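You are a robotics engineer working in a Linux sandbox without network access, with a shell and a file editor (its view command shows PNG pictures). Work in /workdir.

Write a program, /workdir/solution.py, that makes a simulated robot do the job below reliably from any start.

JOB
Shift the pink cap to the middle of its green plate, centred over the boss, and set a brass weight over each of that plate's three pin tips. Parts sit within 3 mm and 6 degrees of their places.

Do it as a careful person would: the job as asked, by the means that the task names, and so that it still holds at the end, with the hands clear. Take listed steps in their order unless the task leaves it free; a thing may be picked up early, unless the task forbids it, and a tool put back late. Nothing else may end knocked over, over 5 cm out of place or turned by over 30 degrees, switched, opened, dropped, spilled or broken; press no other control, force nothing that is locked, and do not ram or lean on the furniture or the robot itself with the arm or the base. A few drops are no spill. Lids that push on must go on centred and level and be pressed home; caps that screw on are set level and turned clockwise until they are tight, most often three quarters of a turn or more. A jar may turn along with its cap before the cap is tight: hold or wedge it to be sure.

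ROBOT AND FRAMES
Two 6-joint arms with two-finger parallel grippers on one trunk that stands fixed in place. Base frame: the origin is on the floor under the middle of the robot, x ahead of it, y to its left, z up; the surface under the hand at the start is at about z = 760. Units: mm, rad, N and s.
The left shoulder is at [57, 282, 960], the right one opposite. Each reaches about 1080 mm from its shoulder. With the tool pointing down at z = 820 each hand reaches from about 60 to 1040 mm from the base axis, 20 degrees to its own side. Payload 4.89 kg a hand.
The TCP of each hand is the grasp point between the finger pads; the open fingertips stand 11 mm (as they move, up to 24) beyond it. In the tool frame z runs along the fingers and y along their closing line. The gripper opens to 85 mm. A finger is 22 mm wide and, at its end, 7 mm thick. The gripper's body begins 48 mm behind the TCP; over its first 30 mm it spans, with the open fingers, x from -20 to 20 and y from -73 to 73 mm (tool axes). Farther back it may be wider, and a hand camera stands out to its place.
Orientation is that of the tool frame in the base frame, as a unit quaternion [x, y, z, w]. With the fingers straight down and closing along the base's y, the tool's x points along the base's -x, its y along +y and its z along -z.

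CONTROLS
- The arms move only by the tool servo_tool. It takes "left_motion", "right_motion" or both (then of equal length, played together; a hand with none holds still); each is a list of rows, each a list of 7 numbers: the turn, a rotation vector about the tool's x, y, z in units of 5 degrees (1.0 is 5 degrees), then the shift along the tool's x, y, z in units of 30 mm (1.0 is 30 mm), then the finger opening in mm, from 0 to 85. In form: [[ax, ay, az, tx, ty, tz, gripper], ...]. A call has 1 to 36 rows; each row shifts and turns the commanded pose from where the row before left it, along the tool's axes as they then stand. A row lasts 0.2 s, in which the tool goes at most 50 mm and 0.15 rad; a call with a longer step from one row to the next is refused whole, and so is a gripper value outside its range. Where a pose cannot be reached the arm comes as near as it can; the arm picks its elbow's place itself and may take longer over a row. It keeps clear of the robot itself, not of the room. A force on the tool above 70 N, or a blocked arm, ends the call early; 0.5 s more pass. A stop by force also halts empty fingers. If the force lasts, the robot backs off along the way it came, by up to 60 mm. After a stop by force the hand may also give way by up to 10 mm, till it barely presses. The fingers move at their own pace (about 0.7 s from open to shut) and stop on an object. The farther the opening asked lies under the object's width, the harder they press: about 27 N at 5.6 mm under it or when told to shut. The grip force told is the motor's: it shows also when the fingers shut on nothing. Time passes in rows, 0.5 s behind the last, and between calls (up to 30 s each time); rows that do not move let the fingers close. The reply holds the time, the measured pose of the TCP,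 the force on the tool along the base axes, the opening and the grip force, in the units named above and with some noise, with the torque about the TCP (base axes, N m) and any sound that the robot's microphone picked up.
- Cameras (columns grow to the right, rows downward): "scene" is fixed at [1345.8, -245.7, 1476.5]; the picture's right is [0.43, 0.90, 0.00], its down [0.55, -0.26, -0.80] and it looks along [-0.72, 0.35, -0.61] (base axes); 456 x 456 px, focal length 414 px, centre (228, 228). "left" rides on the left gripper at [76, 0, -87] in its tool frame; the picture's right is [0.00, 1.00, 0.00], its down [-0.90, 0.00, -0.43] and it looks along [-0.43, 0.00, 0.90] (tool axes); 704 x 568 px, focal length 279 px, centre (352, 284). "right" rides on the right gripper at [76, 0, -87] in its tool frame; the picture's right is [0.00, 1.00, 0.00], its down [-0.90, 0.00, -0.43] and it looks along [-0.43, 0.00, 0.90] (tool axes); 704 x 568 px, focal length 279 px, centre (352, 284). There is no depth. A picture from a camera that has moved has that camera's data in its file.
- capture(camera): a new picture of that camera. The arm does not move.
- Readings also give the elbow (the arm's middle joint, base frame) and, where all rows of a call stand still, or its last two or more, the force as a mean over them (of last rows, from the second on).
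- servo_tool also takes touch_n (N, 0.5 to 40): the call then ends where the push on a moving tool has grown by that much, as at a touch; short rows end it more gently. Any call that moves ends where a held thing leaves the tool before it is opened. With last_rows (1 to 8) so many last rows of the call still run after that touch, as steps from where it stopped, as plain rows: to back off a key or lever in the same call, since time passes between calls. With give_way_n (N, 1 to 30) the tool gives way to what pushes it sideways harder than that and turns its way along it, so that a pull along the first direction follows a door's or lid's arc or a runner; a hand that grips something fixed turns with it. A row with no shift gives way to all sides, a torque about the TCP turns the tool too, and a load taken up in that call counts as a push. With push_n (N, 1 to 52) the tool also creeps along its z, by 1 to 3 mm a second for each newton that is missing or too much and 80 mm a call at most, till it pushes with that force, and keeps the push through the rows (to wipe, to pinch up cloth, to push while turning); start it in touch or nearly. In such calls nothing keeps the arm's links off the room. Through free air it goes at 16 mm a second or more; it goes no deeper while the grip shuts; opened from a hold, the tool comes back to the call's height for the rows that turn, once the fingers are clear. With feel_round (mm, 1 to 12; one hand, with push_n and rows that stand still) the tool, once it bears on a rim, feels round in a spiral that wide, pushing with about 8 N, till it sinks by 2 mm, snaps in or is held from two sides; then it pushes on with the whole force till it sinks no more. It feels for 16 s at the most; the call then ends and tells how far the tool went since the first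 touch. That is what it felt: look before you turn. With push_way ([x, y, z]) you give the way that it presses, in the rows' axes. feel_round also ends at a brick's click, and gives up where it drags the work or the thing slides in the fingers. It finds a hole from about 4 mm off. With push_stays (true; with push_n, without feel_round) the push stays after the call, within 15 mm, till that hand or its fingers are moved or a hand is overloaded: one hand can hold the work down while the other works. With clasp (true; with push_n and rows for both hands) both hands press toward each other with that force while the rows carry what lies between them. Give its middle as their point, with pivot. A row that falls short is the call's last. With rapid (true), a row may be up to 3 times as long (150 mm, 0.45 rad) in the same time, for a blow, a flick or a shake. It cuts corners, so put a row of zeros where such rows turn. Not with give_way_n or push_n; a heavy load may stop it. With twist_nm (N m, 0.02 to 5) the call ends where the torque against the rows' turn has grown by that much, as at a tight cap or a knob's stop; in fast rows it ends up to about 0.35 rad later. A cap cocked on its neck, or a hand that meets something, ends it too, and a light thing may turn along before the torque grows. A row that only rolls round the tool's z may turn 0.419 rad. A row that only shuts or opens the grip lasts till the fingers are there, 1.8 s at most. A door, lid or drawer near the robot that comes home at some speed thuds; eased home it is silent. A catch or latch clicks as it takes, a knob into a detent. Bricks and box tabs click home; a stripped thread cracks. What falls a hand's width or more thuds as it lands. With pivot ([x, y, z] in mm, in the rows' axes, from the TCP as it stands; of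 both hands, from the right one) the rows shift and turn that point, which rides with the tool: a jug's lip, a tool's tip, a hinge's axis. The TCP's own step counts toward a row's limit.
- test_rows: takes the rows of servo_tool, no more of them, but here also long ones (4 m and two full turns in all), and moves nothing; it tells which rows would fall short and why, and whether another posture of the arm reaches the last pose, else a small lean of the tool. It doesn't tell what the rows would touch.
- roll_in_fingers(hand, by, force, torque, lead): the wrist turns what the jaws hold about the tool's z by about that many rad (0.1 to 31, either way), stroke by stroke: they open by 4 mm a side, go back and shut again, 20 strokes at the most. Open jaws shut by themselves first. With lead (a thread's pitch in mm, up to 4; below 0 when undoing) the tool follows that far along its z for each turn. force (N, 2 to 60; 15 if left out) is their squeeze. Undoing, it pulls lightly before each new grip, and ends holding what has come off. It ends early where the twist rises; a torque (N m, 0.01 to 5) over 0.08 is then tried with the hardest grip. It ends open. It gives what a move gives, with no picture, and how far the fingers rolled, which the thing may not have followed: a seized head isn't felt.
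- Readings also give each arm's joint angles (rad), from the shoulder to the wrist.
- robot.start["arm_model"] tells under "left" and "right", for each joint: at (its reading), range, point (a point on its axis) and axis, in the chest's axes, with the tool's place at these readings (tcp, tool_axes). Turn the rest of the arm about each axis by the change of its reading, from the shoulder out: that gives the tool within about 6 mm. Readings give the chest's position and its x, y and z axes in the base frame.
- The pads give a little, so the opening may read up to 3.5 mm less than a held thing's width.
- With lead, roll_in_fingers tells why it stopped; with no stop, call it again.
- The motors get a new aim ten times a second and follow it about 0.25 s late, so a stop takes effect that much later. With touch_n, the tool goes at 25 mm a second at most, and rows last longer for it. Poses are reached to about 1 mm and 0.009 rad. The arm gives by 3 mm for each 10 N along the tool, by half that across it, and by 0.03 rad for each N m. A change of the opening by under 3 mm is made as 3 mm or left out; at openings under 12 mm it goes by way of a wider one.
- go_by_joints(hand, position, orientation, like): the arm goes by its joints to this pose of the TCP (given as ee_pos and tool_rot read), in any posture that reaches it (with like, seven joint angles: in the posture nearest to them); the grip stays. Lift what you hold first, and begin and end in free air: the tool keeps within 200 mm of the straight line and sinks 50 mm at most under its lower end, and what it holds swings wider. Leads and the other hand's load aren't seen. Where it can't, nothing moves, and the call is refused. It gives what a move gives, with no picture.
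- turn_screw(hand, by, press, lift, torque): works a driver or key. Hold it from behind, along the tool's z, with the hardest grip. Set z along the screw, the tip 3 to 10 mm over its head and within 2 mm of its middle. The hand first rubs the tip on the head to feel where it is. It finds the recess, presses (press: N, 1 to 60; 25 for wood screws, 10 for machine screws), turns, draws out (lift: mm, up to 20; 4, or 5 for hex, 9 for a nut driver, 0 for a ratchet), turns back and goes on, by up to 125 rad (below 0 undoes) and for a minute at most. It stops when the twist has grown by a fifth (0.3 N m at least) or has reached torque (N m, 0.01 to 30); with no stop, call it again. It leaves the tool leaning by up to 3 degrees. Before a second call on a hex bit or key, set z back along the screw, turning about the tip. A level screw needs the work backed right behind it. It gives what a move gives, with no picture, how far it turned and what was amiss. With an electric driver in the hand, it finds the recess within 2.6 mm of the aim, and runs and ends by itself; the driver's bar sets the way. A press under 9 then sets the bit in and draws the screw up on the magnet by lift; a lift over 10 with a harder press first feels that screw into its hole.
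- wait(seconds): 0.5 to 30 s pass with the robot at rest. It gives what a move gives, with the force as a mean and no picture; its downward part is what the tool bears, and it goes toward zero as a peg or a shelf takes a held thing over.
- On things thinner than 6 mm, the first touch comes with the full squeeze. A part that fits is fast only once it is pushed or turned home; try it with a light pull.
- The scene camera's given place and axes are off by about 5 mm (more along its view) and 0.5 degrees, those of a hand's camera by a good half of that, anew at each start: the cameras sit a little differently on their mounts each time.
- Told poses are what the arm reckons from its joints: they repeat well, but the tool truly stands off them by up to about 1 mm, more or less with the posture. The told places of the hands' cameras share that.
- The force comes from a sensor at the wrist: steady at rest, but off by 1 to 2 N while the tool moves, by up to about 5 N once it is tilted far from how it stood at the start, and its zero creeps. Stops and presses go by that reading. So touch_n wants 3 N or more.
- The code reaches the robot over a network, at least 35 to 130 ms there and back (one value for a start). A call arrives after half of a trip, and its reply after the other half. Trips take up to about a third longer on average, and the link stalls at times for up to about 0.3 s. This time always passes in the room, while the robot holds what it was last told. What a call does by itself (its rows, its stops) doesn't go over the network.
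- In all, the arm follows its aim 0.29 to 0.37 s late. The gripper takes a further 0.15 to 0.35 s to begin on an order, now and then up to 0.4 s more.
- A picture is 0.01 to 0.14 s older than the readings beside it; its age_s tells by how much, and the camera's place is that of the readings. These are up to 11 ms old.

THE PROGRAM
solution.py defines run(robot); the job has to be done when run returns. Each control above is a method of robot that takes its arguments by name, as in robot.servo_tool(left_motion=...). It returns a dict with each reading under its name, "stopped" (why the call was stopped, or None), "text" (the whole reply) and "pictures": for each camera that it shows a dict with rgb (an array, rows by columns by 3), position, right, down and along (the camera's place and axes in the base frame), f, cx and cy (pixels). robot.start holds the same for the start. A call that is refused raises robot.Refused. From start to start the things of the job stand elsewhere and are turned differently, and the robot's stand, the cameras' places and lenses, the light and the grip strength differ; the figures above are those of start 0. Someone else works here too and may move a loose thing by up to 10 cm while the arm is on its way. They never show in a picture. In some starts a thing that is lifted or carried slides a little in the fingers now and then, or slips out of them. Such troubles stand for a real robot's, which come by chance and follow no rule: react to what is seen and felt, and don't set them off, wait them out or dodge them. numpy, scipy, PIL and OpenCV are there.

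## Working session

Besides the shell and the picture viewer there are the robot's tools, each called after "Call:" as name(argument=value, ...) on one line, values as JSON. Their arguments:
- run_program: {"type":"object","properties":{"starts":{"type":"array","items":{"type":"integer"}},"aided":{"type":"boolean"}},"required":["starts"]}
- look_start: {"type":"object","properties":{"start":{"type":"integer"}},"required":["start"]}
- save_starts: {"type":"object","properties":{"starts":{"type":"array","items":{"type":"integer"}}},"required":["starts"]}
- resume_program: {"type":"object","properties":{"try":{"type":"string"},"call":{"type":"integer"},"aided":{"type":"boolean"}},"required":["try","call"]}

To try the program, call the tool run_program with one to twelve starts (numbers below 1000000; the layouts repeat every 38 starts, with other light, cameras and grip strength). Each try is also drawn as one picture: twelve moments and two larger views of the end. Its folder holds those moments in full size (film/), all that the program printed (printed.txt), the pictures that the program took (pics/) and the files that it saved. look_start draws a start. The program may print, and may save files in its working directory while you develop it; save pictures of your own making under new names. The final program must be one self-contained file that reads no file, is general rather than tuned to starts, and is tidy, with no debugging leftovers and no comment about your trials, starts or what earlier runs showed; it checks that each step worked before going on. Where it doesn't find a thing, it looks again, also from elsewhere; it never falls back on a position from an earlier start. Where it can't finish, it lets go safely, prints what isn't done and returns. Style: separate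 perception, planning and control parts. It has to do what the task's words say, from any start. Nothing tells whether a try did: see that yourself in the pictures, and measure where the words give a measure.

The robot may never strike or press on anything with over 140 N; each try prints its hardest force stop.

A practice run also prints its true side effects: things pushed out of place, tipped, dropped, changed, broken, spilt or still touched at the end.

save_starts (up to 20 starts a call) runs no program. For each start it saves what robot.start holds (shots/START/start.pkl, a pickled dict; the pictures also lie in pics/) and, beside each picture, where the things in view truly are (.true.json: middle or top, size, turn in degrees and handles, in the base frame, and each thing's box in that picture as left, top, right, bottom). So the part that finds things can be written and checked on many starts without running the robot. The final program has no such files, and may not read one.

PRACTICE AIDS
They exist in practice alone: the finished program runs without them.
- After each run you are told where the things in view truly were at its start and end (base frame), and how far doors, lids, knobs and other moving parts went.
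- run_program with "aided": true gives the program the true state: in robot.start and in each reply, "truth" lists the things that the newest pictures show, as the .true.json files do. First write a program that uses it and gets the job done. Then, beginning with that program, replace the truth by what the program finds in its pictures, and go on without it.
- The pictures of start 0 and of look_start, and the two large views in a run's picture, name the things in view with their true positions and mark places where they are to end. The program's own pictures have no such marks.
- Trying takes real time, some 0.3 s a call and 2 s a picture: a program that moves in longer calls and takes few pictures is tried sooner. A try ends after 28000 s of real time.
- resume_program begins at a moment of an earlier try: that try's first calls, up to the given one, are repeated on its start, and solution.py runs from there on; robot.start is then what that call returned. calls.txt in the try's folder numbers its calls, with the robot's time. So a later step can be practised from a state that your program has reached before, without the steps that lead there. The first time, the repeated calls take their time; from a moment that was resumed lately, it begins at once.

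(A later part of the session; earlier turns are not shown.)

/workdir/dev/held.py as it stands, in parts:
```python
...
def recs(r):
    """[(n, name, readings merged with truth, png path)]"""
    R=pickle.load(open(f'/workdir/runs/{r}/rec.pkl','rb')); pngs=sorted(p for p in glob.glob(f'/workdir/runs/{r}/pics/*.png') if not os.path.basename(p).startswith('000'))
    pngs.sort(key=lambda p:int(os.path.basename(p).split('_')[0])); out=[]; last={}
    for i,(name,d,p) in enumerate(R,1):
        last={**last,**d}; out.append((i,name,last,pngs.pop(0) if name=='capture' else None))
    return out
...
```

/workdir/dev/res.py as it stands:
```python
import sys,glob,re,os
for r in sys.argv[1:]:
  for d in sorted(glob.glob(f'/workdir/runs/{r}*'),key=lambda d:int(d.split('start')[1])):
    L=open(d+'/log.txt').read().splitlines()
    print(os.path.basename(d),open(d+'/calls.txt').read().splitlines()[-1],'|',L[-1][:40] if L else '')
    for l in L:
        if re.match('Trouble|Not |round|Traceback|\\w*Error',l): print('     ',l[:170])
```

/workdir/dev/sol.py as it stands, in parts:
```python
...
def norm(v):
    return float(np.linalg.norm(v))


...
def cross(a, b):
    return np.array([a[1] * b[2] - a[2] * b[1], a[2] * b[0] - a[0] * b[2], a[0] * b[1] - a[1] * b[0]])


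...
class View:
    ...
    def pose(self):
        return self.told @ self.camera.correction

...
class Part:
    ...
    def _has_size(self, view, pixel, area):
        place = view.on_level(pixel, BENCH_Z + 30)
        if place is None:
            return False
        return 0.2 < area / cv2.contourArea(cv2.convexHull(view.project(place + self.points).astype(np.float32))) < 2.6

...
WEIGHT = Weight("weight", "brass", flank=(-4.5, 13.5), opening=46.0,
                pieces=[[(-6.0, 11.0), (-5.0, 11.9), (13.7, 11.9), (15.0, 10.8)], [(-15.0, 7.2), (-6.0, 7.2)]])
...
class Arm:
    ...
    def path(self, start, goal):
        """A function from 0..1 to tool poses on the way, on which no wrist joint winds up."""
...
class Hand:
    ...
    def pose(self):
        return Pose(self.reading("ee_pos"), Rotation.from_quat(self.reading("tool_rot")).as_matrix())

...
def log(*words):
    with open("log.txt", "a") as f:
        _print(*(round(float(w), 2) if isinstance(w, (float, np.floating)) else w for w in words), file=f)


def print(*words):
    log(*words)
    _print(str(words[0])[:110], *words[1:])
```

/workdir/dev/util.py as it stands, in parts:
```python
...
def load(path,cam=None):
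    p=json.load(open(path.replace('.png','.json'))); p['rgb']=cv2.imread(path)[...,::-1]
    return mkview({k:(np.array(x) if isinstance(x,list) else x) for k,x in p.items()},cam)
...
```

```bash
cd /workdir; python dev/res.py 011; grep -h "^put\|^round" runs/011*/log.txt | cut -c1-60 | paste - - | column -t -s$'\t'; head -9 runs/011_start14/log.txt | cut -c1-230; grep -h "^inspect" runs/011*/log.txt | awk '{print $NF}' | sort -n | head -8 | tr '\n' ' '; echo;  grep -h "^audit" runs/011*/log.txt | awk '{print $NF}' | sort -n | head -12 | tr '\n' ' '; grep -h "^calib" runs/011*/log.txt
```

```text
011_start2 165 315.6 s servo_tool | Done: the cap and the three weights are 
      Trouble: stopped in row 5 (left hand): the held thing left the tool; the commanded pose is now the measured one.
      Trouble: stopped in row 7 (left hand): the held thing left the tool; the commanded pose is now the measured one.
      Trouble: stopped in row 7 (left hand): the held thing left the tool; the commanded pose is now the measured one.
      round True [-0.71  1.57  0.53]
      Trouble: stopped in row 4 (left hand): the held thing left the tool; the commanded pose is now the measured one.
      Trouble: stopped in row 8 (left hand): the held thing left the tool; the commanded pose is now the measured one.
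011_start8 102 219.7 s servo_tool | Done: the cap and the three weights are 
011_start10 116 256.2 s servo_tool | Done: the cap and the three weights are 
011_start13 126 270.4 s servo_tool | Done: the cap and the three weights are 
      Trouble: stopped in row 12 (left hand): the held thing left the tool; the commanded pose is now the measured one.
011_start14 95 211.0 s servo_tool | Done: the cap and the three weights are 
      round True [-1.44  2.05 -0.23]
011_start23 107 227.2 s servo_tool | Done: the cap and the three weights are 
      round True [-1.25  1.18  0.67]
calibrated left 4 [931.4  174.34 801.12] 730 [-2.11  1.35 -2.36]
inspect cap [801.3   73.83 788.  ] [802.2   74.77 792.  ] [801.3   71.52 796.3 ] [-0.6  -0.45  0.66] 0.77
move left 5.14 [931.4  174.34 814.12] [-0.  0.  1.] pick [794.12  66.02 800.46] [ 0.55  0.41 -0.73] [-0.56 -0.46 -0.69] put [ 0.07 -0.05 -1.  ] [ 0.8  -0.59  0.09]
pick cap [ 0.2  -0.01 -0.48] held [-4.78 -1.16 12.42] planned [-3.59  0.14  9.14] 72.0 30.7
slid [ 0.2  -1.87  2.76] 1.62
put cap True [ 0.26  0.   -0.27] slack 37.86
audit the cap over the boss [ 0.56  0.38 -0.31] 0.87
inspect weight [450.42 -45.33 780.  ] [449.47 -43.95 780.  ] [449.82 -44.27 774.94] [ 0. -0.  1.] 0.97
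move left 1.95 [1027.83   80.46  816.12] [-0.  0.  1.] pick [455.86 -39.2  794.19] [-0.44 -0.37 -0.82] [-0.63 -0.53  0.57] put [ 0.46 -0.34 -0.82] [ 0.66 -0.48  0.57]
0.47 0.6 0.62 0.77 0.83 0.85 0.9 0.9 
0.49 0.57 0.6 0.63 0.68 0.7 0.73 0.76 0.77 0.77 0.77 0.79 calibrated left 4 [982.25 273.32 801.88] 664 [-1.48 -0.33 -0.39]
calibrated right 1 [983.35 273.12 801.96] 323 [-0.26 -0.15 -0.59]
calibrated left 4 [982.43 123.71 802.05] 680 [-0.9  -0.81 -2.24]
calibrated left 4 [931.4  174.34 801.12] 730 [-2.11  1.35 -2.36]
calibrated left 4 [980.46 175.   802.31] 834 [-0.14  1.41  4.78]
calibrated left 4 [880.49 275.46 801.49] 791 [ 2.41 -1.6  -4.52]
calibrated right 2 [881.54 273.5  800.51] 511 [-0.46  2.11 -4.87]
calibrated left 4 [982.41  73.32 801.44] 1048 [-0.12  0.18 -0.33]
calibrated right 3 [981.18  74.5  801.34] 750 [ 2.26 -0.14 -3.45]bash: column: command not found
```

View /workdir/runs/011_start14/film.png

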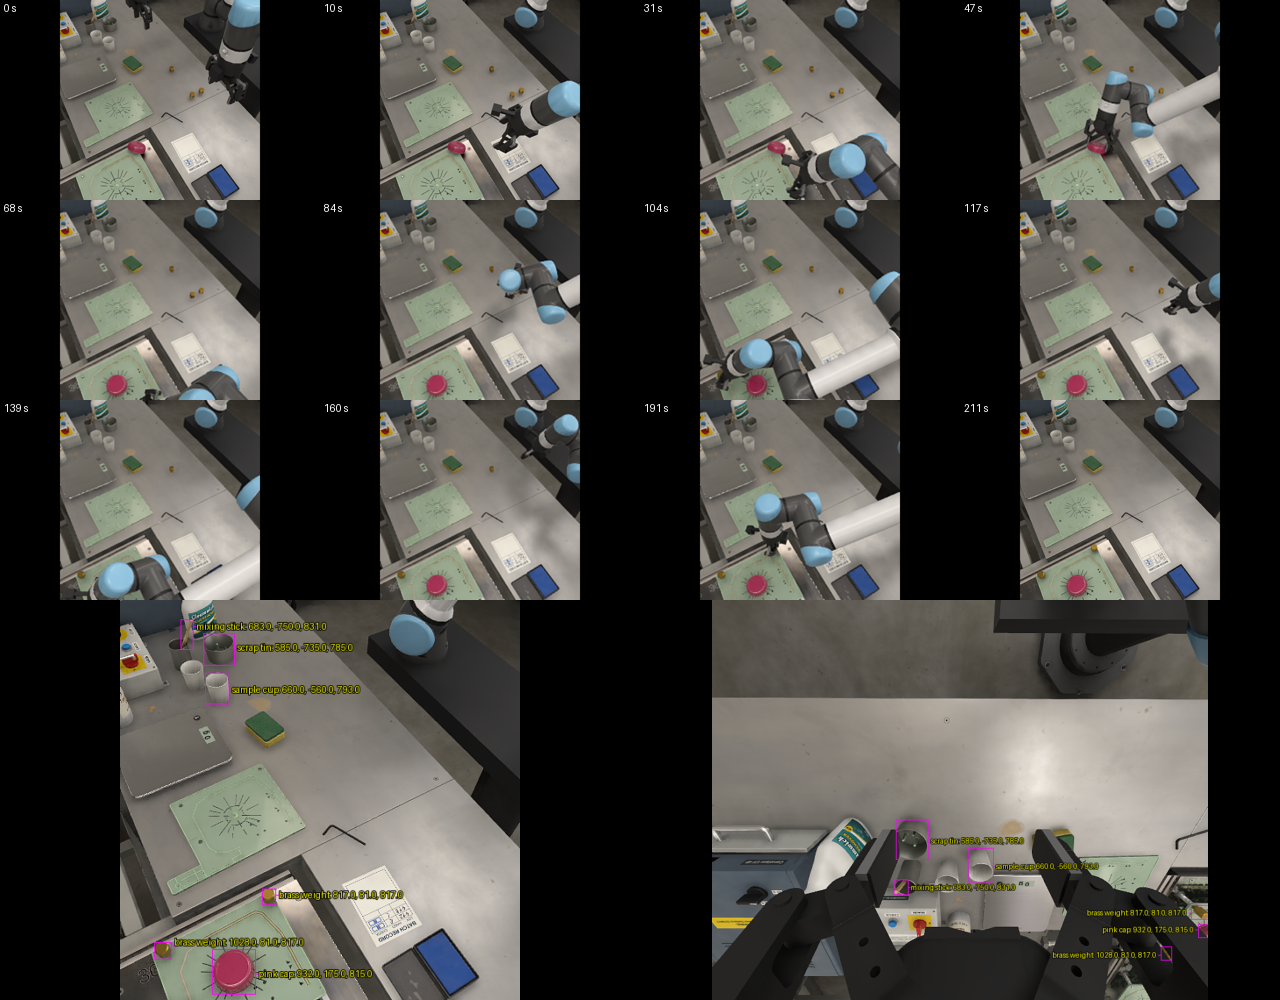

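```bash
cd /workdir; grep -h "^put\|^round" runs/011*/log.txt | cut -c1-58 | paste - - ; grep -B1 -A2 "0\.47$\|0\.6$\|0\.62$" runs/011*/log.txt | grep inspect | cut -c6-200; grep "^audit.* 0\.\(4\|5\).$" runs/011*/log.txt; cd dev; python held.py 011_start2 011_start13 | grep -v "stopped in row.*force on" | cut -c1-75 | paste - -
```

```text
put cap True [ 0.38 -0.75  0.55] slack 362.49	put cap True [-0.19  0.47  0.39] slack 30.58
put weight True [ 0.15  0.99 -0.03] slack 25.63	put weight True [ 0.15 -0.26  0.05] slack 26.36
put weight True [-0.17  0.74  1.07] slack 74.44	put cap True [-0.27 -0.73 -0.25] slack 202.81
put cap True [ 0.31 -0.17  1.4 ] slack 34.17	put weight True [-0.02 -0.29  0.78] slack 1.78
put weight True [ 0.56 -0.21 -0.  ] slack 23.01	put weight True [-0.2   0.58  0.96] slack 25.03
put cap True [ 0.26  0.   -0.27] slack 37.86	put weight True [ 0.34  0.84 -0.17] slack 25.12
put weight True [-0.08 -0.2   0.63] slack 26.63	put weight True [-0.11  0.37  1.87] slack 88.71
round True [-1.44  2.05 -0.23]	put cap True [-0.47 -0.02  9.77] slack 21.75
put cap True [0.32 0.53 0.06] slack 21.13	put weight True [0.69 0.71 2.11] slack 14.14
round True [-0.71  1.57  0.53]	put weight True [0.24 0.23 0.3 ] slack 25.4
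put weight True [-0.56  0.25 -0.12] slack 43.73	put cap True [ 0.21 -0.02  2.76] slack 71.19
put weight True [-0.48  0.24  1.04] slack 50.89	put weight True [-0.57 -0.01  0.79] slack 74.03
put weight True [-0.18  0.66  2.28] slack 172.14	round True [-1.25  1.18  0.67]
put cap True [-0.57 -0.33  1.17] slack 20.03	put weight True [ 0.13 -0.21  0.46] slack 3.61
put weight True [0.06 0.32 0.51] slack 16.58	put weight True [ 0.01 -0.17  0.27] slack 151.77
011_start23/log.txt:inspect weight [591.37 541.35 768.  ] [584.2  560.48 820.  ] [585.7  559.17 816.97] [ 0. -0.  1.] 0.62
011_start23/log.txt:inspect weight [591.37 541.35 768.  ] [591.46 536.07 844.  ] [593.72 538.35 844.56] [-0.07  0.71 -0.7 ] 0.47
011_start23/log.txt:inspect weight [591.37 541.35 768.  ] [584.2  560.48 820.  ] [585.05 558.74 817.2 ] [ 0. -0.  1.] 0.6
011_start23/log.txt-inspect weight [532.74 -93.6  776.  ] [532.09 -94.02 780.  ] [532.61 -93.61 775.28] [-0.  0.  1.] 1.14
runs/011_start10/log.txt:audit a weight over the far corner pin [-0.66 -0.81  0.16] 0.57
runs/011_start2/log.txt:audit a weight over the far corner pin [-1.13 -0.12  0.16] 0.49
011_start2	   027 pink  [-4.2  0.9 10.5] t 2 z 828 71.7 19.6 p 17
   031 pink  [-4.9  1.2 11. ] t 1 z 847 71.7 19.2 p 15	   036 pink  [-7.3  1.6 18.8] t 0 z 845 71.7 19.1 p 14
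   058 brass [-6.8  0.6 20.4] t 1 z 793 23.7 19.1 p 50	   47 stopped in row 5 (left hand): the held thing left the tool; the comma
   074 brass [-5.4  0.5 21.4] t 0 z 793 23.7 19.6 p 50	   59 stopped in row 7 (left hand): the held thing left the tool; the comma
   089 brass [-5.   0.1 20.6] t 0 z 792 23.7 20.3 p 50	   71 stopped in row 7 (left hand): the held thing left the tool; the comma
   104 brass [-4.1 -0.2 20.6] t 0 z 791 23.7 18.8 p 50	   108 brass [-6.   1.5 22.6] t 0 z 851 23.7 19.3 p 50
   88 stopped in row 4 (left hand): it sank and bears again, or is held fro	   130 brass [-5.2 -0.3 21. ] t 0 z 794 24.0 19.9 p 40
   105 stopped in row 4 (left hand): the held thing left the tool; the comm	   145 brass [-4.   0.2 22.2] t 0 z 795 23.7 19.5 p 40
   117 stopped in row 8 (left hand): the held thing left the tool; the comm	   159 brass [-4.2  0.1 20.9] t 0 z 794 23.7 19.2 p 40
   162 brass [-4.1  1.1 20.5] t 0 z 854 23.7 19.7 p 40	   181 brass [ 2.4  0.8 17. ] t 0 z 792 24.0 19.0 p 0
   185 brass [ 2.4  0.7 17.1] t 0 z 854 24.0 19.2 p 0	011_start13
   030 pink  [ 2.5 -0.  10.9] t 171 z 782 71.6 23.3 p -25	   034 pink  [ 2.1 -0.1 10.4] t 92 z 819 71.6 23.3 p 55
   052 pink  [4.3 0.1 9.2] t 90 z 799 72.7 23.0 p 55	   056 pink  [ 3.5 -0.2 13.5] t 5 z 844 71.6 21.0 p -35
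   077 brass [-6.3  0.2 21.3] t 0 z 792 23.8 23.8 p 55	   081 brass [-5.8  0.5 21.7] t 0 z 855 23.8 23.8 p 55
   102 brass [-6.6  0.  19.2] t 0 z 793 23.8 23.3 p 45	   105 brass [-6.5  0.2 19.4] t 0 z 856 23.8 23.2 p 45
   125 brass [ 3.5  0.5 18. ] t 0 z 793 24.1 23.0 p 0	   102 stopped in row 12 (left hand): the held thing left the tool; the com
   140 brass [ 4.2  0.8 17.7] t 0 z 793 23.8 23.5 p 0	   144 brass [ 4.   0.1 17.7] t 0 z 855 23.8 22.8 p 0
```

```bash
cd /workdir/dev; cat > t16.py <<'EOF'
from held import *
import collections
st=collections.defaultdict(list)
for r in sorted(glob.glob('/workdir/runs/009*')+glob.glob('/workdir/runs/011*')):
    r=os.path.basename(r)
    for i,n,d,png in recs(r):
        if n!='capture' or 'scene' in png or d['left_finger_force']>5 or i%2: continue
        v=load(png); mask=cv2.morphologyEx((v.maps['brass']>0).astype(np.uint8),cv2.MORPH_OPEN,np.ones((3,3)))
        k,lab,stats,mid=cv2.connectedComponentsWithStats(mask); L=np.log(v.maps['rgb']+8)
        for j in range(1,k):
            if not WEIGHT._has_size(v,mid[j],stats[j,4]): continue
            ray=v.ray(mid[j]); near=[(norm(cross(ray,t['centre']-v.pose.p)),t['name']) for t in d['truth']]
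            dist,name=min(near) if near else (999,'')
            if dist>(15 if name=='brass weight' else 60): name='other'
            elif name=='brass weight' and dist>15: continue
            m=lab==j; l=L[m]; st[name].append((np.median(v.maps['brass'][m]),np.median(l[:,0]-l[:,1]),np.median(l[:,1]-l[:,2]),np.percentile(v.maps['brass'][m],80)))
for k,a in st.items():
    a=np.array(a); print(k,len(a)); 
    for c,n in enumerate(('cue','r-g','g-b','cue80')): print('    ',n,np.percentile(a[:,c],[0,2,10,50,90,98,100]))
EOF
python t16.py
```

```text
brass weight 230
     cue [0.12 0.21 0.33 0.42 0.47 0.49 0.52]
     r-g [0.07 0.12 0.16 0.22 0.26 0.29 0.29]
     g-b [0.5  0.6  0.74 0.79 0.84 0.88 0.94]
     cue80 [0.2  0.33 0.41 0.48 0.51 0.54 0.59]
sponge 32
     cue [0.28 0.28 0.28 0.3  0.32 0.32 0.32]
     r-g [0.09 0.09 0.12 0.14 0.17 0.18 0.18]
     g-b [0.61 0.61 0.63 0.65 0.68 0.7  0.71]
     cue80 [0.3  0.3  0.3  0.32 0.33 0.33 0.34]
other 9
     cue [0.04 0.05 0.09 0.29 0.31 0.33 0.33]
     r-g [0.12 0.12 0.12 0.14 0.16 0.17 0.17]
     g-b [0.44 0.44 0.44 0.64 0.67 0.68 0.68]
     cue80 [0.07 0.08 0.13 0.3  0.43 0.46 0.46]
rubber stamp 8
     cue [0.05 0.05 0.05 0.06 0.08 0.08 0.08]
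     r-g [0.28 0.28 0.28 0.29 0.33 0.34 0.34]
     g-b [0.35 0.35 0.36 0.41 0.42 0.43 0.43]
     cue80 [0.07 0.07 0.08 0.1  0.11 0.11 0.11]
```

```bash
cd /workdir; ls; wc -l src/*.py; cat src/a_head.py src/b_perception.py
```

```text
dev
pics
runs
shots
solution.py
src
start0
tools_crop.py
tools_list.py
  124 src/a_head.py
  456 src/b_perception.py
  242 src/c_planning.py
  195 src/d_control.py
  232 src/e_job.py
 1249 total
"""Centre the pink cap over the boss of its green plate and set a brass weight over each pin tip.

Units are mm, rad, N and s; places are in the base frame unless said otherwise.
The parts of the program: geometry, perception, planning, control, and the job itself.
"""
from collections import Counter, namedtuple

import cv2
import numpy as np
from scipy.ndimage import gaussian_filter1d
from scipy.spatial.transform import Rotation

BENCH_Z = 760.0
DRAWER_Z = BENCH_Z - 10.0
UP = np.array([0.0, 0.0, 1.0])
DEG = np.pi / 180


class Trouble(Exception):
    """A step did not work out."""


class DeadEnd(Trouble):
    """No next step could be found."""


# ======================================================================================
# Geometry
# ======================================================================================

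def norm(v):
    return float(np.linalg.norm(v))


def unit(v):
    return np.asarray(v, float) / norm(v)


def cross(a, b):
    return np.array([a[1] * b[2] - a[2] * b[1], a[2] * b[0] - a[0] * b[2], a[0] * b[1] - a[1] * b[0]])


def apart(a, b):
    """The horizontal distance between two places."""
    return norm((a - b)[:2])


def is_new(place, others, distance=25.0):
    return all(apart(place, other) > distance for other in others)


def angle(a, b):
    return float(np.arccos(np.clip(unit(a) @ unit(b), -1, 1)))


def level(azimuth):
    """The horizontal unit vector with this azimuth."""
    return np.stack([np.cos(azimuth), np.sin(azimuth), 0.0 * azimuth], -1)


def rotation(vector):
    return cv2.Rodrigues(np.asarray(vector, float))[0]


def rotation_vector(matrix):
    return Rotation.from_matrix(matrix).as_rotvec()


class Pose:
    """A rigid placement: the origin p and the axes as the columns of R."""

    def __init__(self, p=(0, 0, 0), R=np.eye(3)):
        self.p, self.R = np.asarray(p, float), R

    @classmethod
    def along(cls, p, axis):
        """A pose with its z along the axis and its y horizontal."""
        z = unit(axis)
        y = unit(cross(UP, z)) if abs(z[2]) < 1 - 1e-9 else np.array([0.0, 1.0, 0.0])
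        return cls(p, np.column_stack([cross(y, z), y, z]))

    @property
    def axis(self):
        return self.R[..., 2]

    def __matmul__(self, other):
        return Pose(self.p + self.R @ other.p, self.R @ other.R)

    def inverse(self):
        return Pose(-self.p @ self.R, self.R.T)

    def place(self, points):
        """From this pose's frame into the outer one."""
        return np.asarray(points) @ self.R.T + self.p

    def local(self, points):
        """From the outer frame into this pose's."""
        return (np.asarray(points) - self.p) @ self.R

    def shifted(self, shift):
        return Pose(self.p + shift, self.R)

    def nudged(self, step):
        """Shifted by step[:3] and turned by step[3:], both along its own axes."""
        return self @ Pose(step[:3], rotation(step[3:]))

    def spun(self, turn):
        return self @ Pose(R=rotation(UP * turn))

    def flipped(self):
        return self @ Pose(R=np.diag([-1.0, 1.0, -1.0]))

    def step_to(self, other):
        """The step for which nudged() gives the other pose."""
        return np.r_[self.local(other.p), rotation_vector(self.R.T @ other.R)]


def leaning(p, azimuth, lean):
    """A tool pose with the camera on the side of the azimuth and the fingers leaning that way."""
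    ahead = level(azimuth)
    x, z = ahead * np.cos(lean) + UP * np.sin(lean), ahead * np.sin(lean) - UP * np.cos(lean)
    return Pose(p, np.column_stack([x, cross(z, x), z]))


# ======================================================================================
# Perception
# ======================================================================================

class Camera:
    """How a camera truly sits, as a correction to its told pose."""

    def __init__(self):
        self.correction = Pose()


class View:
    """One picture, with its camera's geometry and the colour cues drawn from it."""

    def __init__(self, picture, camera):
        self.camera, self.f = camera, picture["f"]
        self.middle = np.array([picture["cx"], picture["cy"]]) - 0.5
        axes = np.column_stack([picture[k] for k in ("right", "down", "along")])
        self.told = Pose(picture["position"], Rotation.from_matrix(axes).as_matrix())
        rgb = cv2.GaussianBlur(np.asarray(picture["rgb"], np.float32), (0, 0), 0.5)
        self.size = np.array(rgb.shape[1::-1])
        logs = np.log(rgb + 8)
        lit = logs[..., 0] > np.median(logs[..., 0])
        cast = np.median(logs[lit] - logs[lit].mean(1, keepdims=True), axis=0)
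        red, green, blue = np.moveaxis(logs - np.clip(cast, -0.05, 0.05), -1, 0)
        self.maps = {
            "light": logs.mean(-1),
            "rgb": rgb,
            "warm": red - green,
            "green": green - (red + blue) / 2,
            "pink": np.minimum(red - green - 0.26, 0.45 * (red - green) - (green - blue) - 0.08),
            "brass": np.minimum(green - blue - 0.3, 2 * np.minimum(
                red - green + 0.04, 0.85 * (green - blue) - (red - green))),
        }

    @property
    def pose(self):
        return self.told @ self.camera.correction

    def project(self, points, pose=None):
        q = (pose or self.pose).local(points)
        return q[..., :2] / np.maximum(q[..., 2:], 1.0) * self.f + self.middle

    def ray(self, pixel):
        return unit(self.pose.R @ np.r_[(pixel - self.middle) / self.f, 1.0])

    def on_level(self, pixel, z):
        """Where the pixel's ray comes down to this height, or None."""
        ray, origin = self.ray(pixel), self.pose.p
        return origin + ray * (z - origin[2]) / ray[2] if ray[2] < -0.2 and origin[2] > z else None

    def shows(self, pixels):
        return ((pixels > 1) & (pixels < self.size - 2)).all(-1)

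    def sample(self, name, pixels):
        """A colour cue at a two-dimensional array of pixels."""
        return cv2.remap(self.maps[name], pixels.astype(np.float32), None, cv2.INTER_LINEAR,
                         borderMode=cv2.BORDER_REPLICATE)

    def blobs(self, name):
        """Middle and area of each patch of this colour."""
        mask = cv2.morphologyEx((self.maps[name] > 0).astype(np.uint8), cv2.MORPH_OPEN, np.ones((3, 3)))
        _, _, stats, middles = cv2.connectedComponentsWithStats(mask)
        return list(zip(middles[1:], stats[1:, cv2.CC_STAT_AREA]))


def robust_step(misfit, offset, spread, scale):
    """One reweighted Gauss-Newton step for misfit(step), in pixels, with a prior.

    The parameters stand off their prior by offset, and the prior has the given spread.
    """
    r = misfit(np.zeros(len(spread)))
    slopes = np.column_stack([(misfit(e) - r) / 1e-4 for e in np.eye(len(spread)) * 1e-4])
    weights = 1 / (1 + (r / scale) ** 2) ** 2
    normal = slopes.T @ (slopes * weights[:, None]) + np.diag(1 / spread ** 2)
    return -np.linalg.solve(normal, slopes.T @ (weights * r) + offset / spread ** 2)


# ---- The plate -----------------------------------------------------------------------

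class Plate:
    """The glued plate. Its frame has the origin at the foot of the boss and x toward the tab."""

    HEIGHT = BENCH_Z + 42.0
    PINS = np.array([[96.9, -93.4, 0.0], [96.9, 23.9, 0.0], [-114.8, -93.1, 0.0]])
    PIN_HEIGHT = 5.0
    SLOT, GLUE, EDGE, HOLE = range(4)
    LINES = {
        SLOT: [(-60.4, -0.2, -28.4, 0.1), (-52.5, -30.1, -31.1, -17.5), (-41.9, -42.7, -23.1, -22.3),
               (-29.0, -52.2, -15.5, -27.5), (0.1, -59.8, 0.1, -29.4), (31.1, -52.1, 16.3, -26.9),
               (43.5, -42.5, 24.8, -23.8), (51.1, -29.7, 30.7, -17.2), (29.4, -0.6, 60.2, 0.2),
               (23.0, 12.6, 53.4, 30.6), (22.4, 22.4, 33.3, 33.3), (25.1, 41.3, 30.0, 51.4),
               (0.0, 44.2, -0.5, 60.2), (-15.6, 28.5, -29.8, 52.5), (-24.3, 23.1, -38.6, 38.6),
               (-21.6, 12.6, -51.1, 31.1)],
        GLUE: [(-105.0, 81.6, -105.4, -19.4), (-104.7, -23.8, -91.6, -72.4), (-77.6, -84.3, 27.0, -83.4),
               (31.0, -82.6, 56.3, -77.1), (69.8, -66.1, 82.8, -50.2), (84.8, -45.8, 86.7, 45.6),
               (97.2, 53.8, 97.3, 76.6)],
        EDGE: [(-126.7, 106.6, -127.2, -103.4), (-119.0, -109.2, 113.0, -110.0),
               (119.4, -103.4, 119.6, 72.6), (113.0, 114.3, -119.0, 114.4)],
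    }
    LINE_HEIGHT = {SLOT: 0.7, GLUE: 1.2, EDGE: 1.7}

    def __init__(self, pose):
        self.pose = pose
        marks = []
        for kind, lines in self.LINES.items():
            z = self.LINE_HEIGHT[kind]
            for x0, y0, x1, y1 in lines:
                a, b = np.array([x0, y0, z]), np.array([x1, y1, z])
                count = int(norm(b - a) / (6 if kind == self.EDGE else 3))
                marks += [(p, unit(cross(b - a, UP)), kind) for p in np.linspace(a, b, count)]
        for pin in self.PINS:
            marks += [(pin + 4.6 * level(a) + 0.7 * UP, level(a), self.HOLE) for a in np.arange(16) * np.pi / 8]
        self.points, self.normals, self.kinds = (np.array(column) for column in zip(*marks))

    @classmethod
    def search(cls, views, near):
        """The best match for slots and glue bead within 300 mm of a place, or None."""
        cell, span, half = 1.5, 290, 84
        steps = np.arange(-span, span + 1) * cell
        grid = np.stack(np.meshgrid(near[0] + steps, near[1] + steps, [cls.HEIGHT], indexing="ij"), -1)[:, :, 0]
        cues = {cls.SLOT: 0.0, cls.GLUE: 0.0}
        for view in views:
            pixels = view.project(grid)
            green = (cv2.medianBlur(view.sample("green", pixels), 5) > 0.05).astype(np.uint8)
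            green = cv2.morphologyEx(green, cv2.MORPH_CLOSE, np.ones((9, 9))) * view.shows(pixels)
            dark = cv2.morphologyEx(view.sample("light", pixels), cv2.MORPH_BLACKHAT, np.ones((5, 5)))
            tan = cv2.morphologyEx(view.sample("warm", pixels), cv2.MORPH_TOPHAT, np.ones((7, 7)))
            cues[cls.SLOT] += cv2.GaussianBlur(np.minimum(dark / 0.3, 1) * green, (0, 0), 1.2)
            cues[cls.GLUE] += cv2.GaussianBlur(np.minimum(tan / 0.15, 1) * green, (0, 0), 1.2)
        model, matches = cls(Pose()), []
        for yaw in np.arange(-20, 20.1, 2.5) * DEG:
            score = 0.0
            for kind, cue in cues.items():
                cells = np.rint(Pose().spun(yaw).place(model.points[model.kinds == kind]) / cell).astype(int)
                cells = cells[(abs(cells) <= half).all(1)] + half
                pattern = np.zeros((2 * half + 1,) * 2, np.float32)
                pattern[cells[:, 0], cells[:, 1]] = 1 / len(cells)
                score += cv2.filter2D(cue, -1, pattern - cv2.GaussianBlur(pattern, (0, 0), 4))
            score = score[half:-half, half:-half]
            i, j = np.unravel_index(score.argmax(), score.shape)
            matches.append((score[i, j], Pose(grid[i + half, j + half]).spun(yaw)))
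        model.pose = max(matches, key=lambda match: match[0])[1]
        seen = max(views, key=lambda view: model.trace(view, model.pose, 7)[0].sum())
        model.pose = model.fit([seen], spread=8.0, turn=3 * DEG)[0]
        found = model.kinds[model.agreeing(seen, model.pose, 1.5)]
        return model if len(found) >= 130 and (found == cls.GLUE).sum() >= 50 else None

    def trace(self, view, pose, reach):
        """Looks across each mark for its line: which marks were found, and at which pixels."""
        step, rim = 0.25, 12
        across = np.arange(-int(reach / step) - rim, int(reach / step) + rim + 1) * step
        pixels = view.project(pose.place(self.points[:, None] + across[:, None] * self.normals[:, None]))
        light, warm, green = (view.sample(name, pixels) for name in ("light", "warm", "green"))

        def slope(signal, width, order):
            return gaussian_filter1d(signal, width / step, order=order) * (width / step) ** order

        response = np.choose(self.kinds[:, None], [
            slope(light, 0.8, 2), -6 * slope(warm, 1.2, 2), -5 * slope(green, 0.6, 1), 2 * slope(light, 0.8, 2)])
        i, j = np.arange(len(self.kinds)), response[:, rim:-rim].argmax(1) + rim
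        before, peak, after = response[i, j - 1], response[i, j], response[i, j + 1]
        offset = across[j] + step * np.clip((before - after) / (2 * (before - 2 * peak + after) - 1e-9), -1, 1)
        inner, outer = j - rim + 2, j + rim - 2
        found = (peak > 0.07) & (peak >= before) & (peak >= after) & view.shows(pixels).all(1)
        found &= np.minimum(light[i, inner], light[i, outer]) > light.max(1) - 1.1
        found &= (green[i, inner] > 0.04) | (self.kinds == self.HOLE)
        found &= (green[i, outer] > 0.04) | (self.kinds == self.EDGE)
        sight = pose.local(view.pose.p) - self.points
        facing = (sight * self.normals).sum(1) / sight[:, 2]
        found &= np.choose(self.kinds, [True, True, facing < 0.3, facing > -0.2])
        return found, view.project(pose.place(self.points + offset[:, None] * self.normals))

    def _misfit(self, view, camera_pose, pose, found, pixels):
        """How far, in pixels, the traced lines lie beside the model's."""
        points, normals = self.points[found], self.normals[found]
        at = view.project(pose.place(points), camera_pose)
        way = view.project(pose.place(points + np.cross(normals, UP)), camera_pose) - at
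        gap = pixels[found] - at
        return (gap[:, 0] * way[:, 1] - gap[:, 1] * way[:, 0]) / np.linalg.norm(way, axis=1)

    def agreeing(self, view, pose, tolerance):
        """Which marks the view shows where this pose puts them."""
        found, pixels = self.trace(view, pose, 2.5)
        found[found] = abs(self._misfit(view, view.pose, pose, found, pixels)) < tolerance
        return found

    def fit(self, views, spread, turn, calibrate=None):
        """The pose that suits the views, and how many marks agree with it.

        With calibrate, the mount of that camera is fitted too, and corrected.
        """
        pose = self.pose
        spreads = np.r_[spread, spread, 1.0 if calibrate else spread, 1e-6, 1e-6, turn]
        if calibrate:
            spreads = np.r_[spreads, [4.0] * 3, [0.3 * DEG] * 3]
        for reach in (7, 4, 2.5, 2) if spread > 3 or calibrate else (3.5, 2.5, 2):
            traced = [(view, *self.trace(view, pose, reach)) for view in views]

            def misfit(step):
                return np.concatenate([
                    self._misfit(view, view.pose.nudged(step[6:]) if view.camera is calibrate else view.pose,
                                 pose.nudged(step[:6]), found, pixels) for view, found, pixels in traced])

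            for scale in (2 * reach, reach, reach / 1.5):
                offset = self.pose.step_to(pose)
                if calibrate:
                    offset = np.r_[offset, Pose().step_to(calibrate.correction)]
                step = robust_step(misfit, offset, spreads, scale)
                pose = pose.nudged(step[:6])
                if calibrate:
                    calibrate.correction = calibrate.correction.nudged(step[6:])
        return pose, sum(int(self.agreeing(view, pose, 1.0).sum()) for view in views)

    def seen_in(self, *views):
        """The pose as these close views have it, so that the errors of arm and camera cancel."""
        pose, agreeing = self.fit(views, spread=0.5, turn=0.1 * DEG)
        return pose if agreeing >= 40 else self.pose


# ---- The cap and the weights ---------------------------------------------------------

Sighting = namedtuple("Sighting", "pose score")


class Part:
    """A turned part, known by its colour and outline. Its frame is at its middle, z to its top."""

    FLOORS = (BENCH_Z, Plate.HEIGHT, DRAWER_Z)
    RESTING_BONUS = 0.06

    def __init__(self, name, colour, pieces, flank, opening):
        """Each piece is convex and given as rings (z, radius); the flank is the span of z to grip."""
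        self.name, self.colour, self.flank, self.opening = name, colour, flank, opening
        circle = level(np.arange(40) * np.pi / 20)
        self.pieces = [np.concatenate([circle * r + UP * z for z, r in rings]) for rings in pieces]
        self.points = np.concatenate(self.pieces)
        self.radius, self.half_height = self.points[:, 0].max(), self.points[:, 2].max()

    def foot(self, pose):
        """The height of its lowest point."""
        return pose.place(self.points)[:, 2].min()

    def resting(self, place, axis, floor):
        pose = Pose.along(place, axis)
        return pose.shifted(UP * (floor - self.foot(pose)))

    def outline(self, view, pose, count=72):
        """Points of the part that lie on its outline in the view, and the outline's normals."""
        flat = [view.project(pose.place(piece)).astype(np.float32) for piece in self.pieces]
        orders = [cv2.convexHull(pixels, returnPoints=False).ravel() for pixels in flat]
        hulls = [pixels[order] for pixels, order in zip(flat, orders)]
        spacing = max(cv2.arcLength(hull, True) for hull in hulls) / count
        points, normals = [], []
        for piece, order, hull in zip(self.pieces, orders, hulls):
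            sides = np.roll(hull, -1, 0) - hull
            lengths = np.linalg.norm(sides, axis=1) + 1e-9
            ends = np.cumsum(lengths)
            at = np.arange(0, ends[-1], spacing + 1e-6)
            k = np.searchsorted(ends, at)
            share = (1 - (ends[k] - at) / lengths[k])[:, None]
            pixels = hull[k] + sides[k] * share
            free = np.array([all(other is hull or cv2.pointPolygonTest(other, pixel, True) < -0.5
                                 for other in hulls) for pixel in pixels.tolist()])
            points.append((piece[order[k]] * (1 - share) + piece[np.roll(order, -1)[k]] * share)[free])
            normals.append((sides[k, ::-1] * [1, -1] / lengths[k, None])[free])
        return np.concatenate(points), np.concatenate(normals)

    def edges(self, view, pixels, normals, reach):
        """How far along each normal the part's colour ends; NaN where it doesn't within reach."""
        if not len(pixels):
            return np.zeros(0)
        step, rim = 0.5, 5
        across = np.arange(-int(reach / step) - rim, int(reach / step) + rim + 1) * step
        lines = pixels[:, None] + across[:, None] * normals[:, None]
        inside = view.sample(self.colour, lines) > 0
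        ends = inside[:, :-2 * rim] & inside[:, rim:-rim] & ~inside[:, rim + 1:1 - rim] & ~inside[:, 2 * rim:]
        i, j = np.arange(len(lines)), np.where(ends, abs(across[rim:-rim]), np.inf).argmin(1) + rim
        ramp = view.sample("rgb", lines[i[:, None], j[:, None] + np.arange(-rim, rim + 1)])
        ramp -= ramp[:, -2:].mean(1, keepdims=True)
        contrast = ramp[:, :2].mean(1, keepdims=True)
        cover = np.clip((ramp * contrast).sum(2) / ((contrast ** 2).sum(2) + 1e-6), 0, 1)
        gaps = across[j] + step * (cover.sum(1) - rim - 0.5)
        return np.where(ends.any(1) & view.shows(lines[i, j]), gaps, np.nan)

    def support(self, view, pose):
        """How well the view bears out the outline, from 0 to 1."""
        points, normals = self.outline(view, pose)
        gaps = self.edges(view, view.project(pose.place(points)), normals, 4)
        tolerance = 0.9 + 0.4 * view.f / norm(pose.p - view.pose.p)
        return float(np.nansum(np.exp(-0.5 * (gaps / tolerance) ** 2)) / max(len(gaps), 1))

    def fit(self, views, guess, spread, turn, reach=5.0):
        """The pose near the guess whose outline suits the views, with its support.

        Spread and turn tell how far the guess may be off, along and about its own axes;
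        reach is how far from its outline an edge is sought.
        """
        pose, spreads = guess, np.r_[np.broadcast_to(spread, 3), np.broadcast_to(turn, 2), 0.0] + 1e-6
        for share in (1, 1, 0.6, 0.4, 0.25, 0.15, 0.1):
            traced, scales = [], []
            for view in views:
                span = max(reach * share * view.f / norm(pose.p - view.pose.p), 2.5)
                points, normals = self.outline(view, pose)
                pixels = view.project(pose.place(points))
                gaps = self.edges(view, pixels, normals, span)
                found = np.isfinite(gaps)
                wanted = (pixels * normals).sum(1) + gaps
                traced.append((view, view.pose, points[found], normals[found], wanted[found]))
                scales += [0.7 * span] * found.sum()

            def misfit(step):
                moved = pose.nudged(step)
                return np.concatenate([(view.project(moved.place(points), eye) * normals).sum(1) - wanted
                                       for view, eye, points, normals, wanted in traced])

            for _ in range(2):
                pose = pose.nudged(robust_step(misfit, guess.step_to(pose), spreads, np.array(scales)))
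        supports = sorted(self.support(view, pose) for view in views)
        return Sighting(pose, float(np.mean(supports[len(supports) // 3:])))

    def fit_resting(self, views, guess, reach=5.0):
        """A fit in which the part keeps the guess's height and tilt."""
        if abs(guess.axis[2]) > 0.5:
            return self.fit(views, guess, (10.0, 10.0, 0.2), 0.002, reach)
        return self.fit(views, Pose.along(guess.p, guess.axis), (0.2, 10.0, 10.0), (0.5, 0.002), reach)

    def likeness(self, views, pose):
        """What the inside of the outline says for this pose, to be added to its support."""
        return 0.0

    def identify(self, views, place):
        """How the part near a place lies. Resting on a known floor counts as likelier."""
        def judged(sighting, bonus=0.0):
            return Sighting(sighting.pose, sighting.score + bonus + self.likeness(views, sighting.pose))

        reach = 0.7 * self.radius
        axes = [UP, -UP] + [level(a) + UP * rise for rise in (-1, 0, 1) for a in np.arange(6) * np.pi / 3]
        rough = max((self.fit(views, Pose.along(place, axis), 10.0, 0.5, reach) for axis in axes),
                    key=lambda sighting: sighting.score).pose
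        options = [judged(self.fit(views, pose, 10.0, 0.5)) for pose in (rough, rough.flipped())]
        sideways = level(np.arctan2(rough.axis[1], rough.axis[0]))
        for floor in self.FLOORS:
            for axis in UP, -UP, sideways, -sideways:
                guess = self.resting(rough.p, axis, floor)
                if abs(guess.p[2] - rough.p[2]) < 16:
                    bonus = self.RESTING_BONUS + 0.04 * (axis is UP)
                    options.append(judged(self.fit_resting(views, guess, reach), bonus))
        return max(options, key=lambda sighting: sighting.score)

    def places(self, views):
        """Where the views show a patch of the part's colour and size, the best agreed first."""
        heights = np.arange(DRAWER_Z + 10, Plate.HEIGHT + 45, 4.0)
        patches = [[pixel for pixel, area in view.blobs(self.colour) if self._has_size(view, pixel, area)]
                   for view in views]
        rays = [(view.pose.p, np.array([view.ray(pixel) for pixel in pixels]))
                for view, pixels in zip(views, patches) if pixels]

        def agreement(place):
            misses = [np.linalg.norm(np.cross(ways, place - eye), axis=1).min() for eye, ways in rays]
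            return sum(1 / (1 + (miss / self.radius) ** 2) for miss in misses) - 5e-4 * abs(place[2] - BENCH_Z - 15)

        ranked = sorted((max((view.on_level(pixel, z) for z in heights), key=agreement)
                         for view, pixels in zip(views, patches) for pixel in pixels), key=agreement, reverse=True)
        places = []
        for place in ranked:
            if all(apart(place, other) > 1.6 * self.radius for other in places):
                places.append(place)
        return places

    def _has_size(self, view, pixel, area):
        place = view.on_level(pixel, BENCH_Z + 30)
        if place is None:
            return False
        return 0.2 < area / cv2.contourArea(cv2.convexHull(view.project(place + self.points).astype(np.float32))) < 2.6

    def fills(self, view, pose):
        """The share of the part's picture that has its colour or is lost in glare."""
        pixels = view.project(pose.place(np.stack([self.points * share for share in (0.3, 0.55, 0.8)])))
        return float(((view.sample(self.colour, pixels) > -0.05) | (view.sample("rgb", pixels).min(-1) > 190)).mean())

    def follow(self, view, guess, beside, upward):
        """The exact pose in a close view, for a guess that may be off by about so much."""
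        return self.fit([view], guess, max(beside, upward), 0.02 * upward).pose


class Cap(Part):
    """The cap. Seen from its open end, the rim is brighter than the hollow within."""

    def likeness(self, views, pose):
        circle = level(np.arange(48) * np.pi / 24)
        rings = np.stack([circle * r - UP * self.half_height for r in (33.6, 29.5)])
        contrasts = []
        for view in views:
            if unit(pose.p - view.pose.p) @ pose.axis > 0.3:
                rim, hollow = np.log(view.sample("rgb", view.project(pose.place(rings)))[..., 0] + 8)
                contrasts.append(np.median(rim - hollow))
        return float(np.clip(np.mean(contrasts) - 0.12, -0.15, 0.15)) if contrasts else 0.0


class Weight(Part):
    """A weight. From close by its side mirrors the room, so there it is known by its creases."""

    RESTING_BONUS = 0.15
    CREASES = [(15.0, 10.8, (90, 45)), (13.5, 12.0, (45, 0)), (-6.3, 12.0, (0, -90))]

    def creases(self, view, pose):
        """Points on the creases in sight, and the normals of the creases in the picture.

        A crease is a ring (z, radius) between two faces whose normals rise by the given degrees.
        """
        circle, eye = level(np.arange(60) * np.pi / 30), pose.local(view.pose.p)
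        points, ways = [], []
        for z, radius, rises in self.CREASES:
            ring = circle * radius + UP * z
            facing = [((circle * np.cos(rise * DEG) + UP * np.sin(rise * DEG)) * (eye - ring)).sum(1) for rise in rises]
            in_sight = np.max(facing, 0) > 5
            points.append(ring[in_sight])
            ways.append(np.cross(UP, circle[in_sight]))
        points, ways = np.concatenate(points), np.concatenate(ways)
        along = view.project(pose.place(points + 0.1 * ways)) - view.project(pose.place(points))
        return pose.place(points), along[:, ::-1] * [1, -1] / np.linalg.norm(along, axis=1, keepdims=True)

    def follow(self, view, guess, beside, upward):
        points, normals = self.creases(view, guess)
        step, reach, pixels = 0.25, 80, view.project(points)
        lines = view.sample("rgb", pixels[:, None] + step * np.arange(-reach, reach + 1)[:, None] * normals[:, None])
        slope = np.linalg.norm(gaussian_filter1d(lines, 0.5 / step, axis=1, order=1), axis=2) / step
        contrast = slope / (gaussian_filter1d(lines.max(2), 1.5 / step, axis=1) + 25)
        strength = contrast / (contrast + 0.13)
        spread, best = np.array([beside, beside, upward]), np.zeros(3)
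        cube = np.stack(np.meshgrid(*[np.linspace(-1, 1, 13)] * 3), -1).reshape(-1, 3)
        for share in 3.0, 0.6, 0.15:
            shifts = best + cube * spread * share
            across = ((view.project(points + shifts[:, None]) - pixels) * normals).sum(-1)
            at = np.clip(np.rint(across / step).astype(int) + reach, 0, 2 * reach)
            scores = strength[np.arange(len(points)), at].mean(1) - 0.007 * ((shifts / spread) ** 2).sum(1)
            best = shifts[scores.argmax()]
        return guess.shifted(best)


CAP = Cap("cap", "pink", flank=(-11.0, 4.0), opening=85.0,
          pieces=[[(-13.0, 35.0), (-12.0, 36.4), (2.0, 35.3), (7.0, 34.6), (11.0, 32.5), (13.0, 29.0)]])
WEIGHT = Weight("weight", "brass", flank=(-4.5, 13.5), opening=46.0,
                pieces=[[(-6.0, 11.0), (-5.0, 11.9), (13.7, 11.9), (15.0, 10.8)], [(-15.0, 7.2), (-6.0, 7.2)]])


def is_bare(view, spot, half_size=(50.0, 130.0)):
    """Whether the view shows plain, empty bench all round a spot."""
    xs, ys = (np.arange(-half, half + 1, 2.0) for half in half_size)
    pixels = view.project(spot + np.stack(np.meshgrid(xs, ys, [0.0]), -1)[:, :, 0])
    light = cv2.medianBlur(view.sample("light", pixels), 5)
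    steps = cv2.morphologyEx(light, cv2.MORPH_GRADIENT, np.ones((3, 3)))
    return bool(view.shows(pixels).all() and (steps > 0.15).sum() < 12)
```

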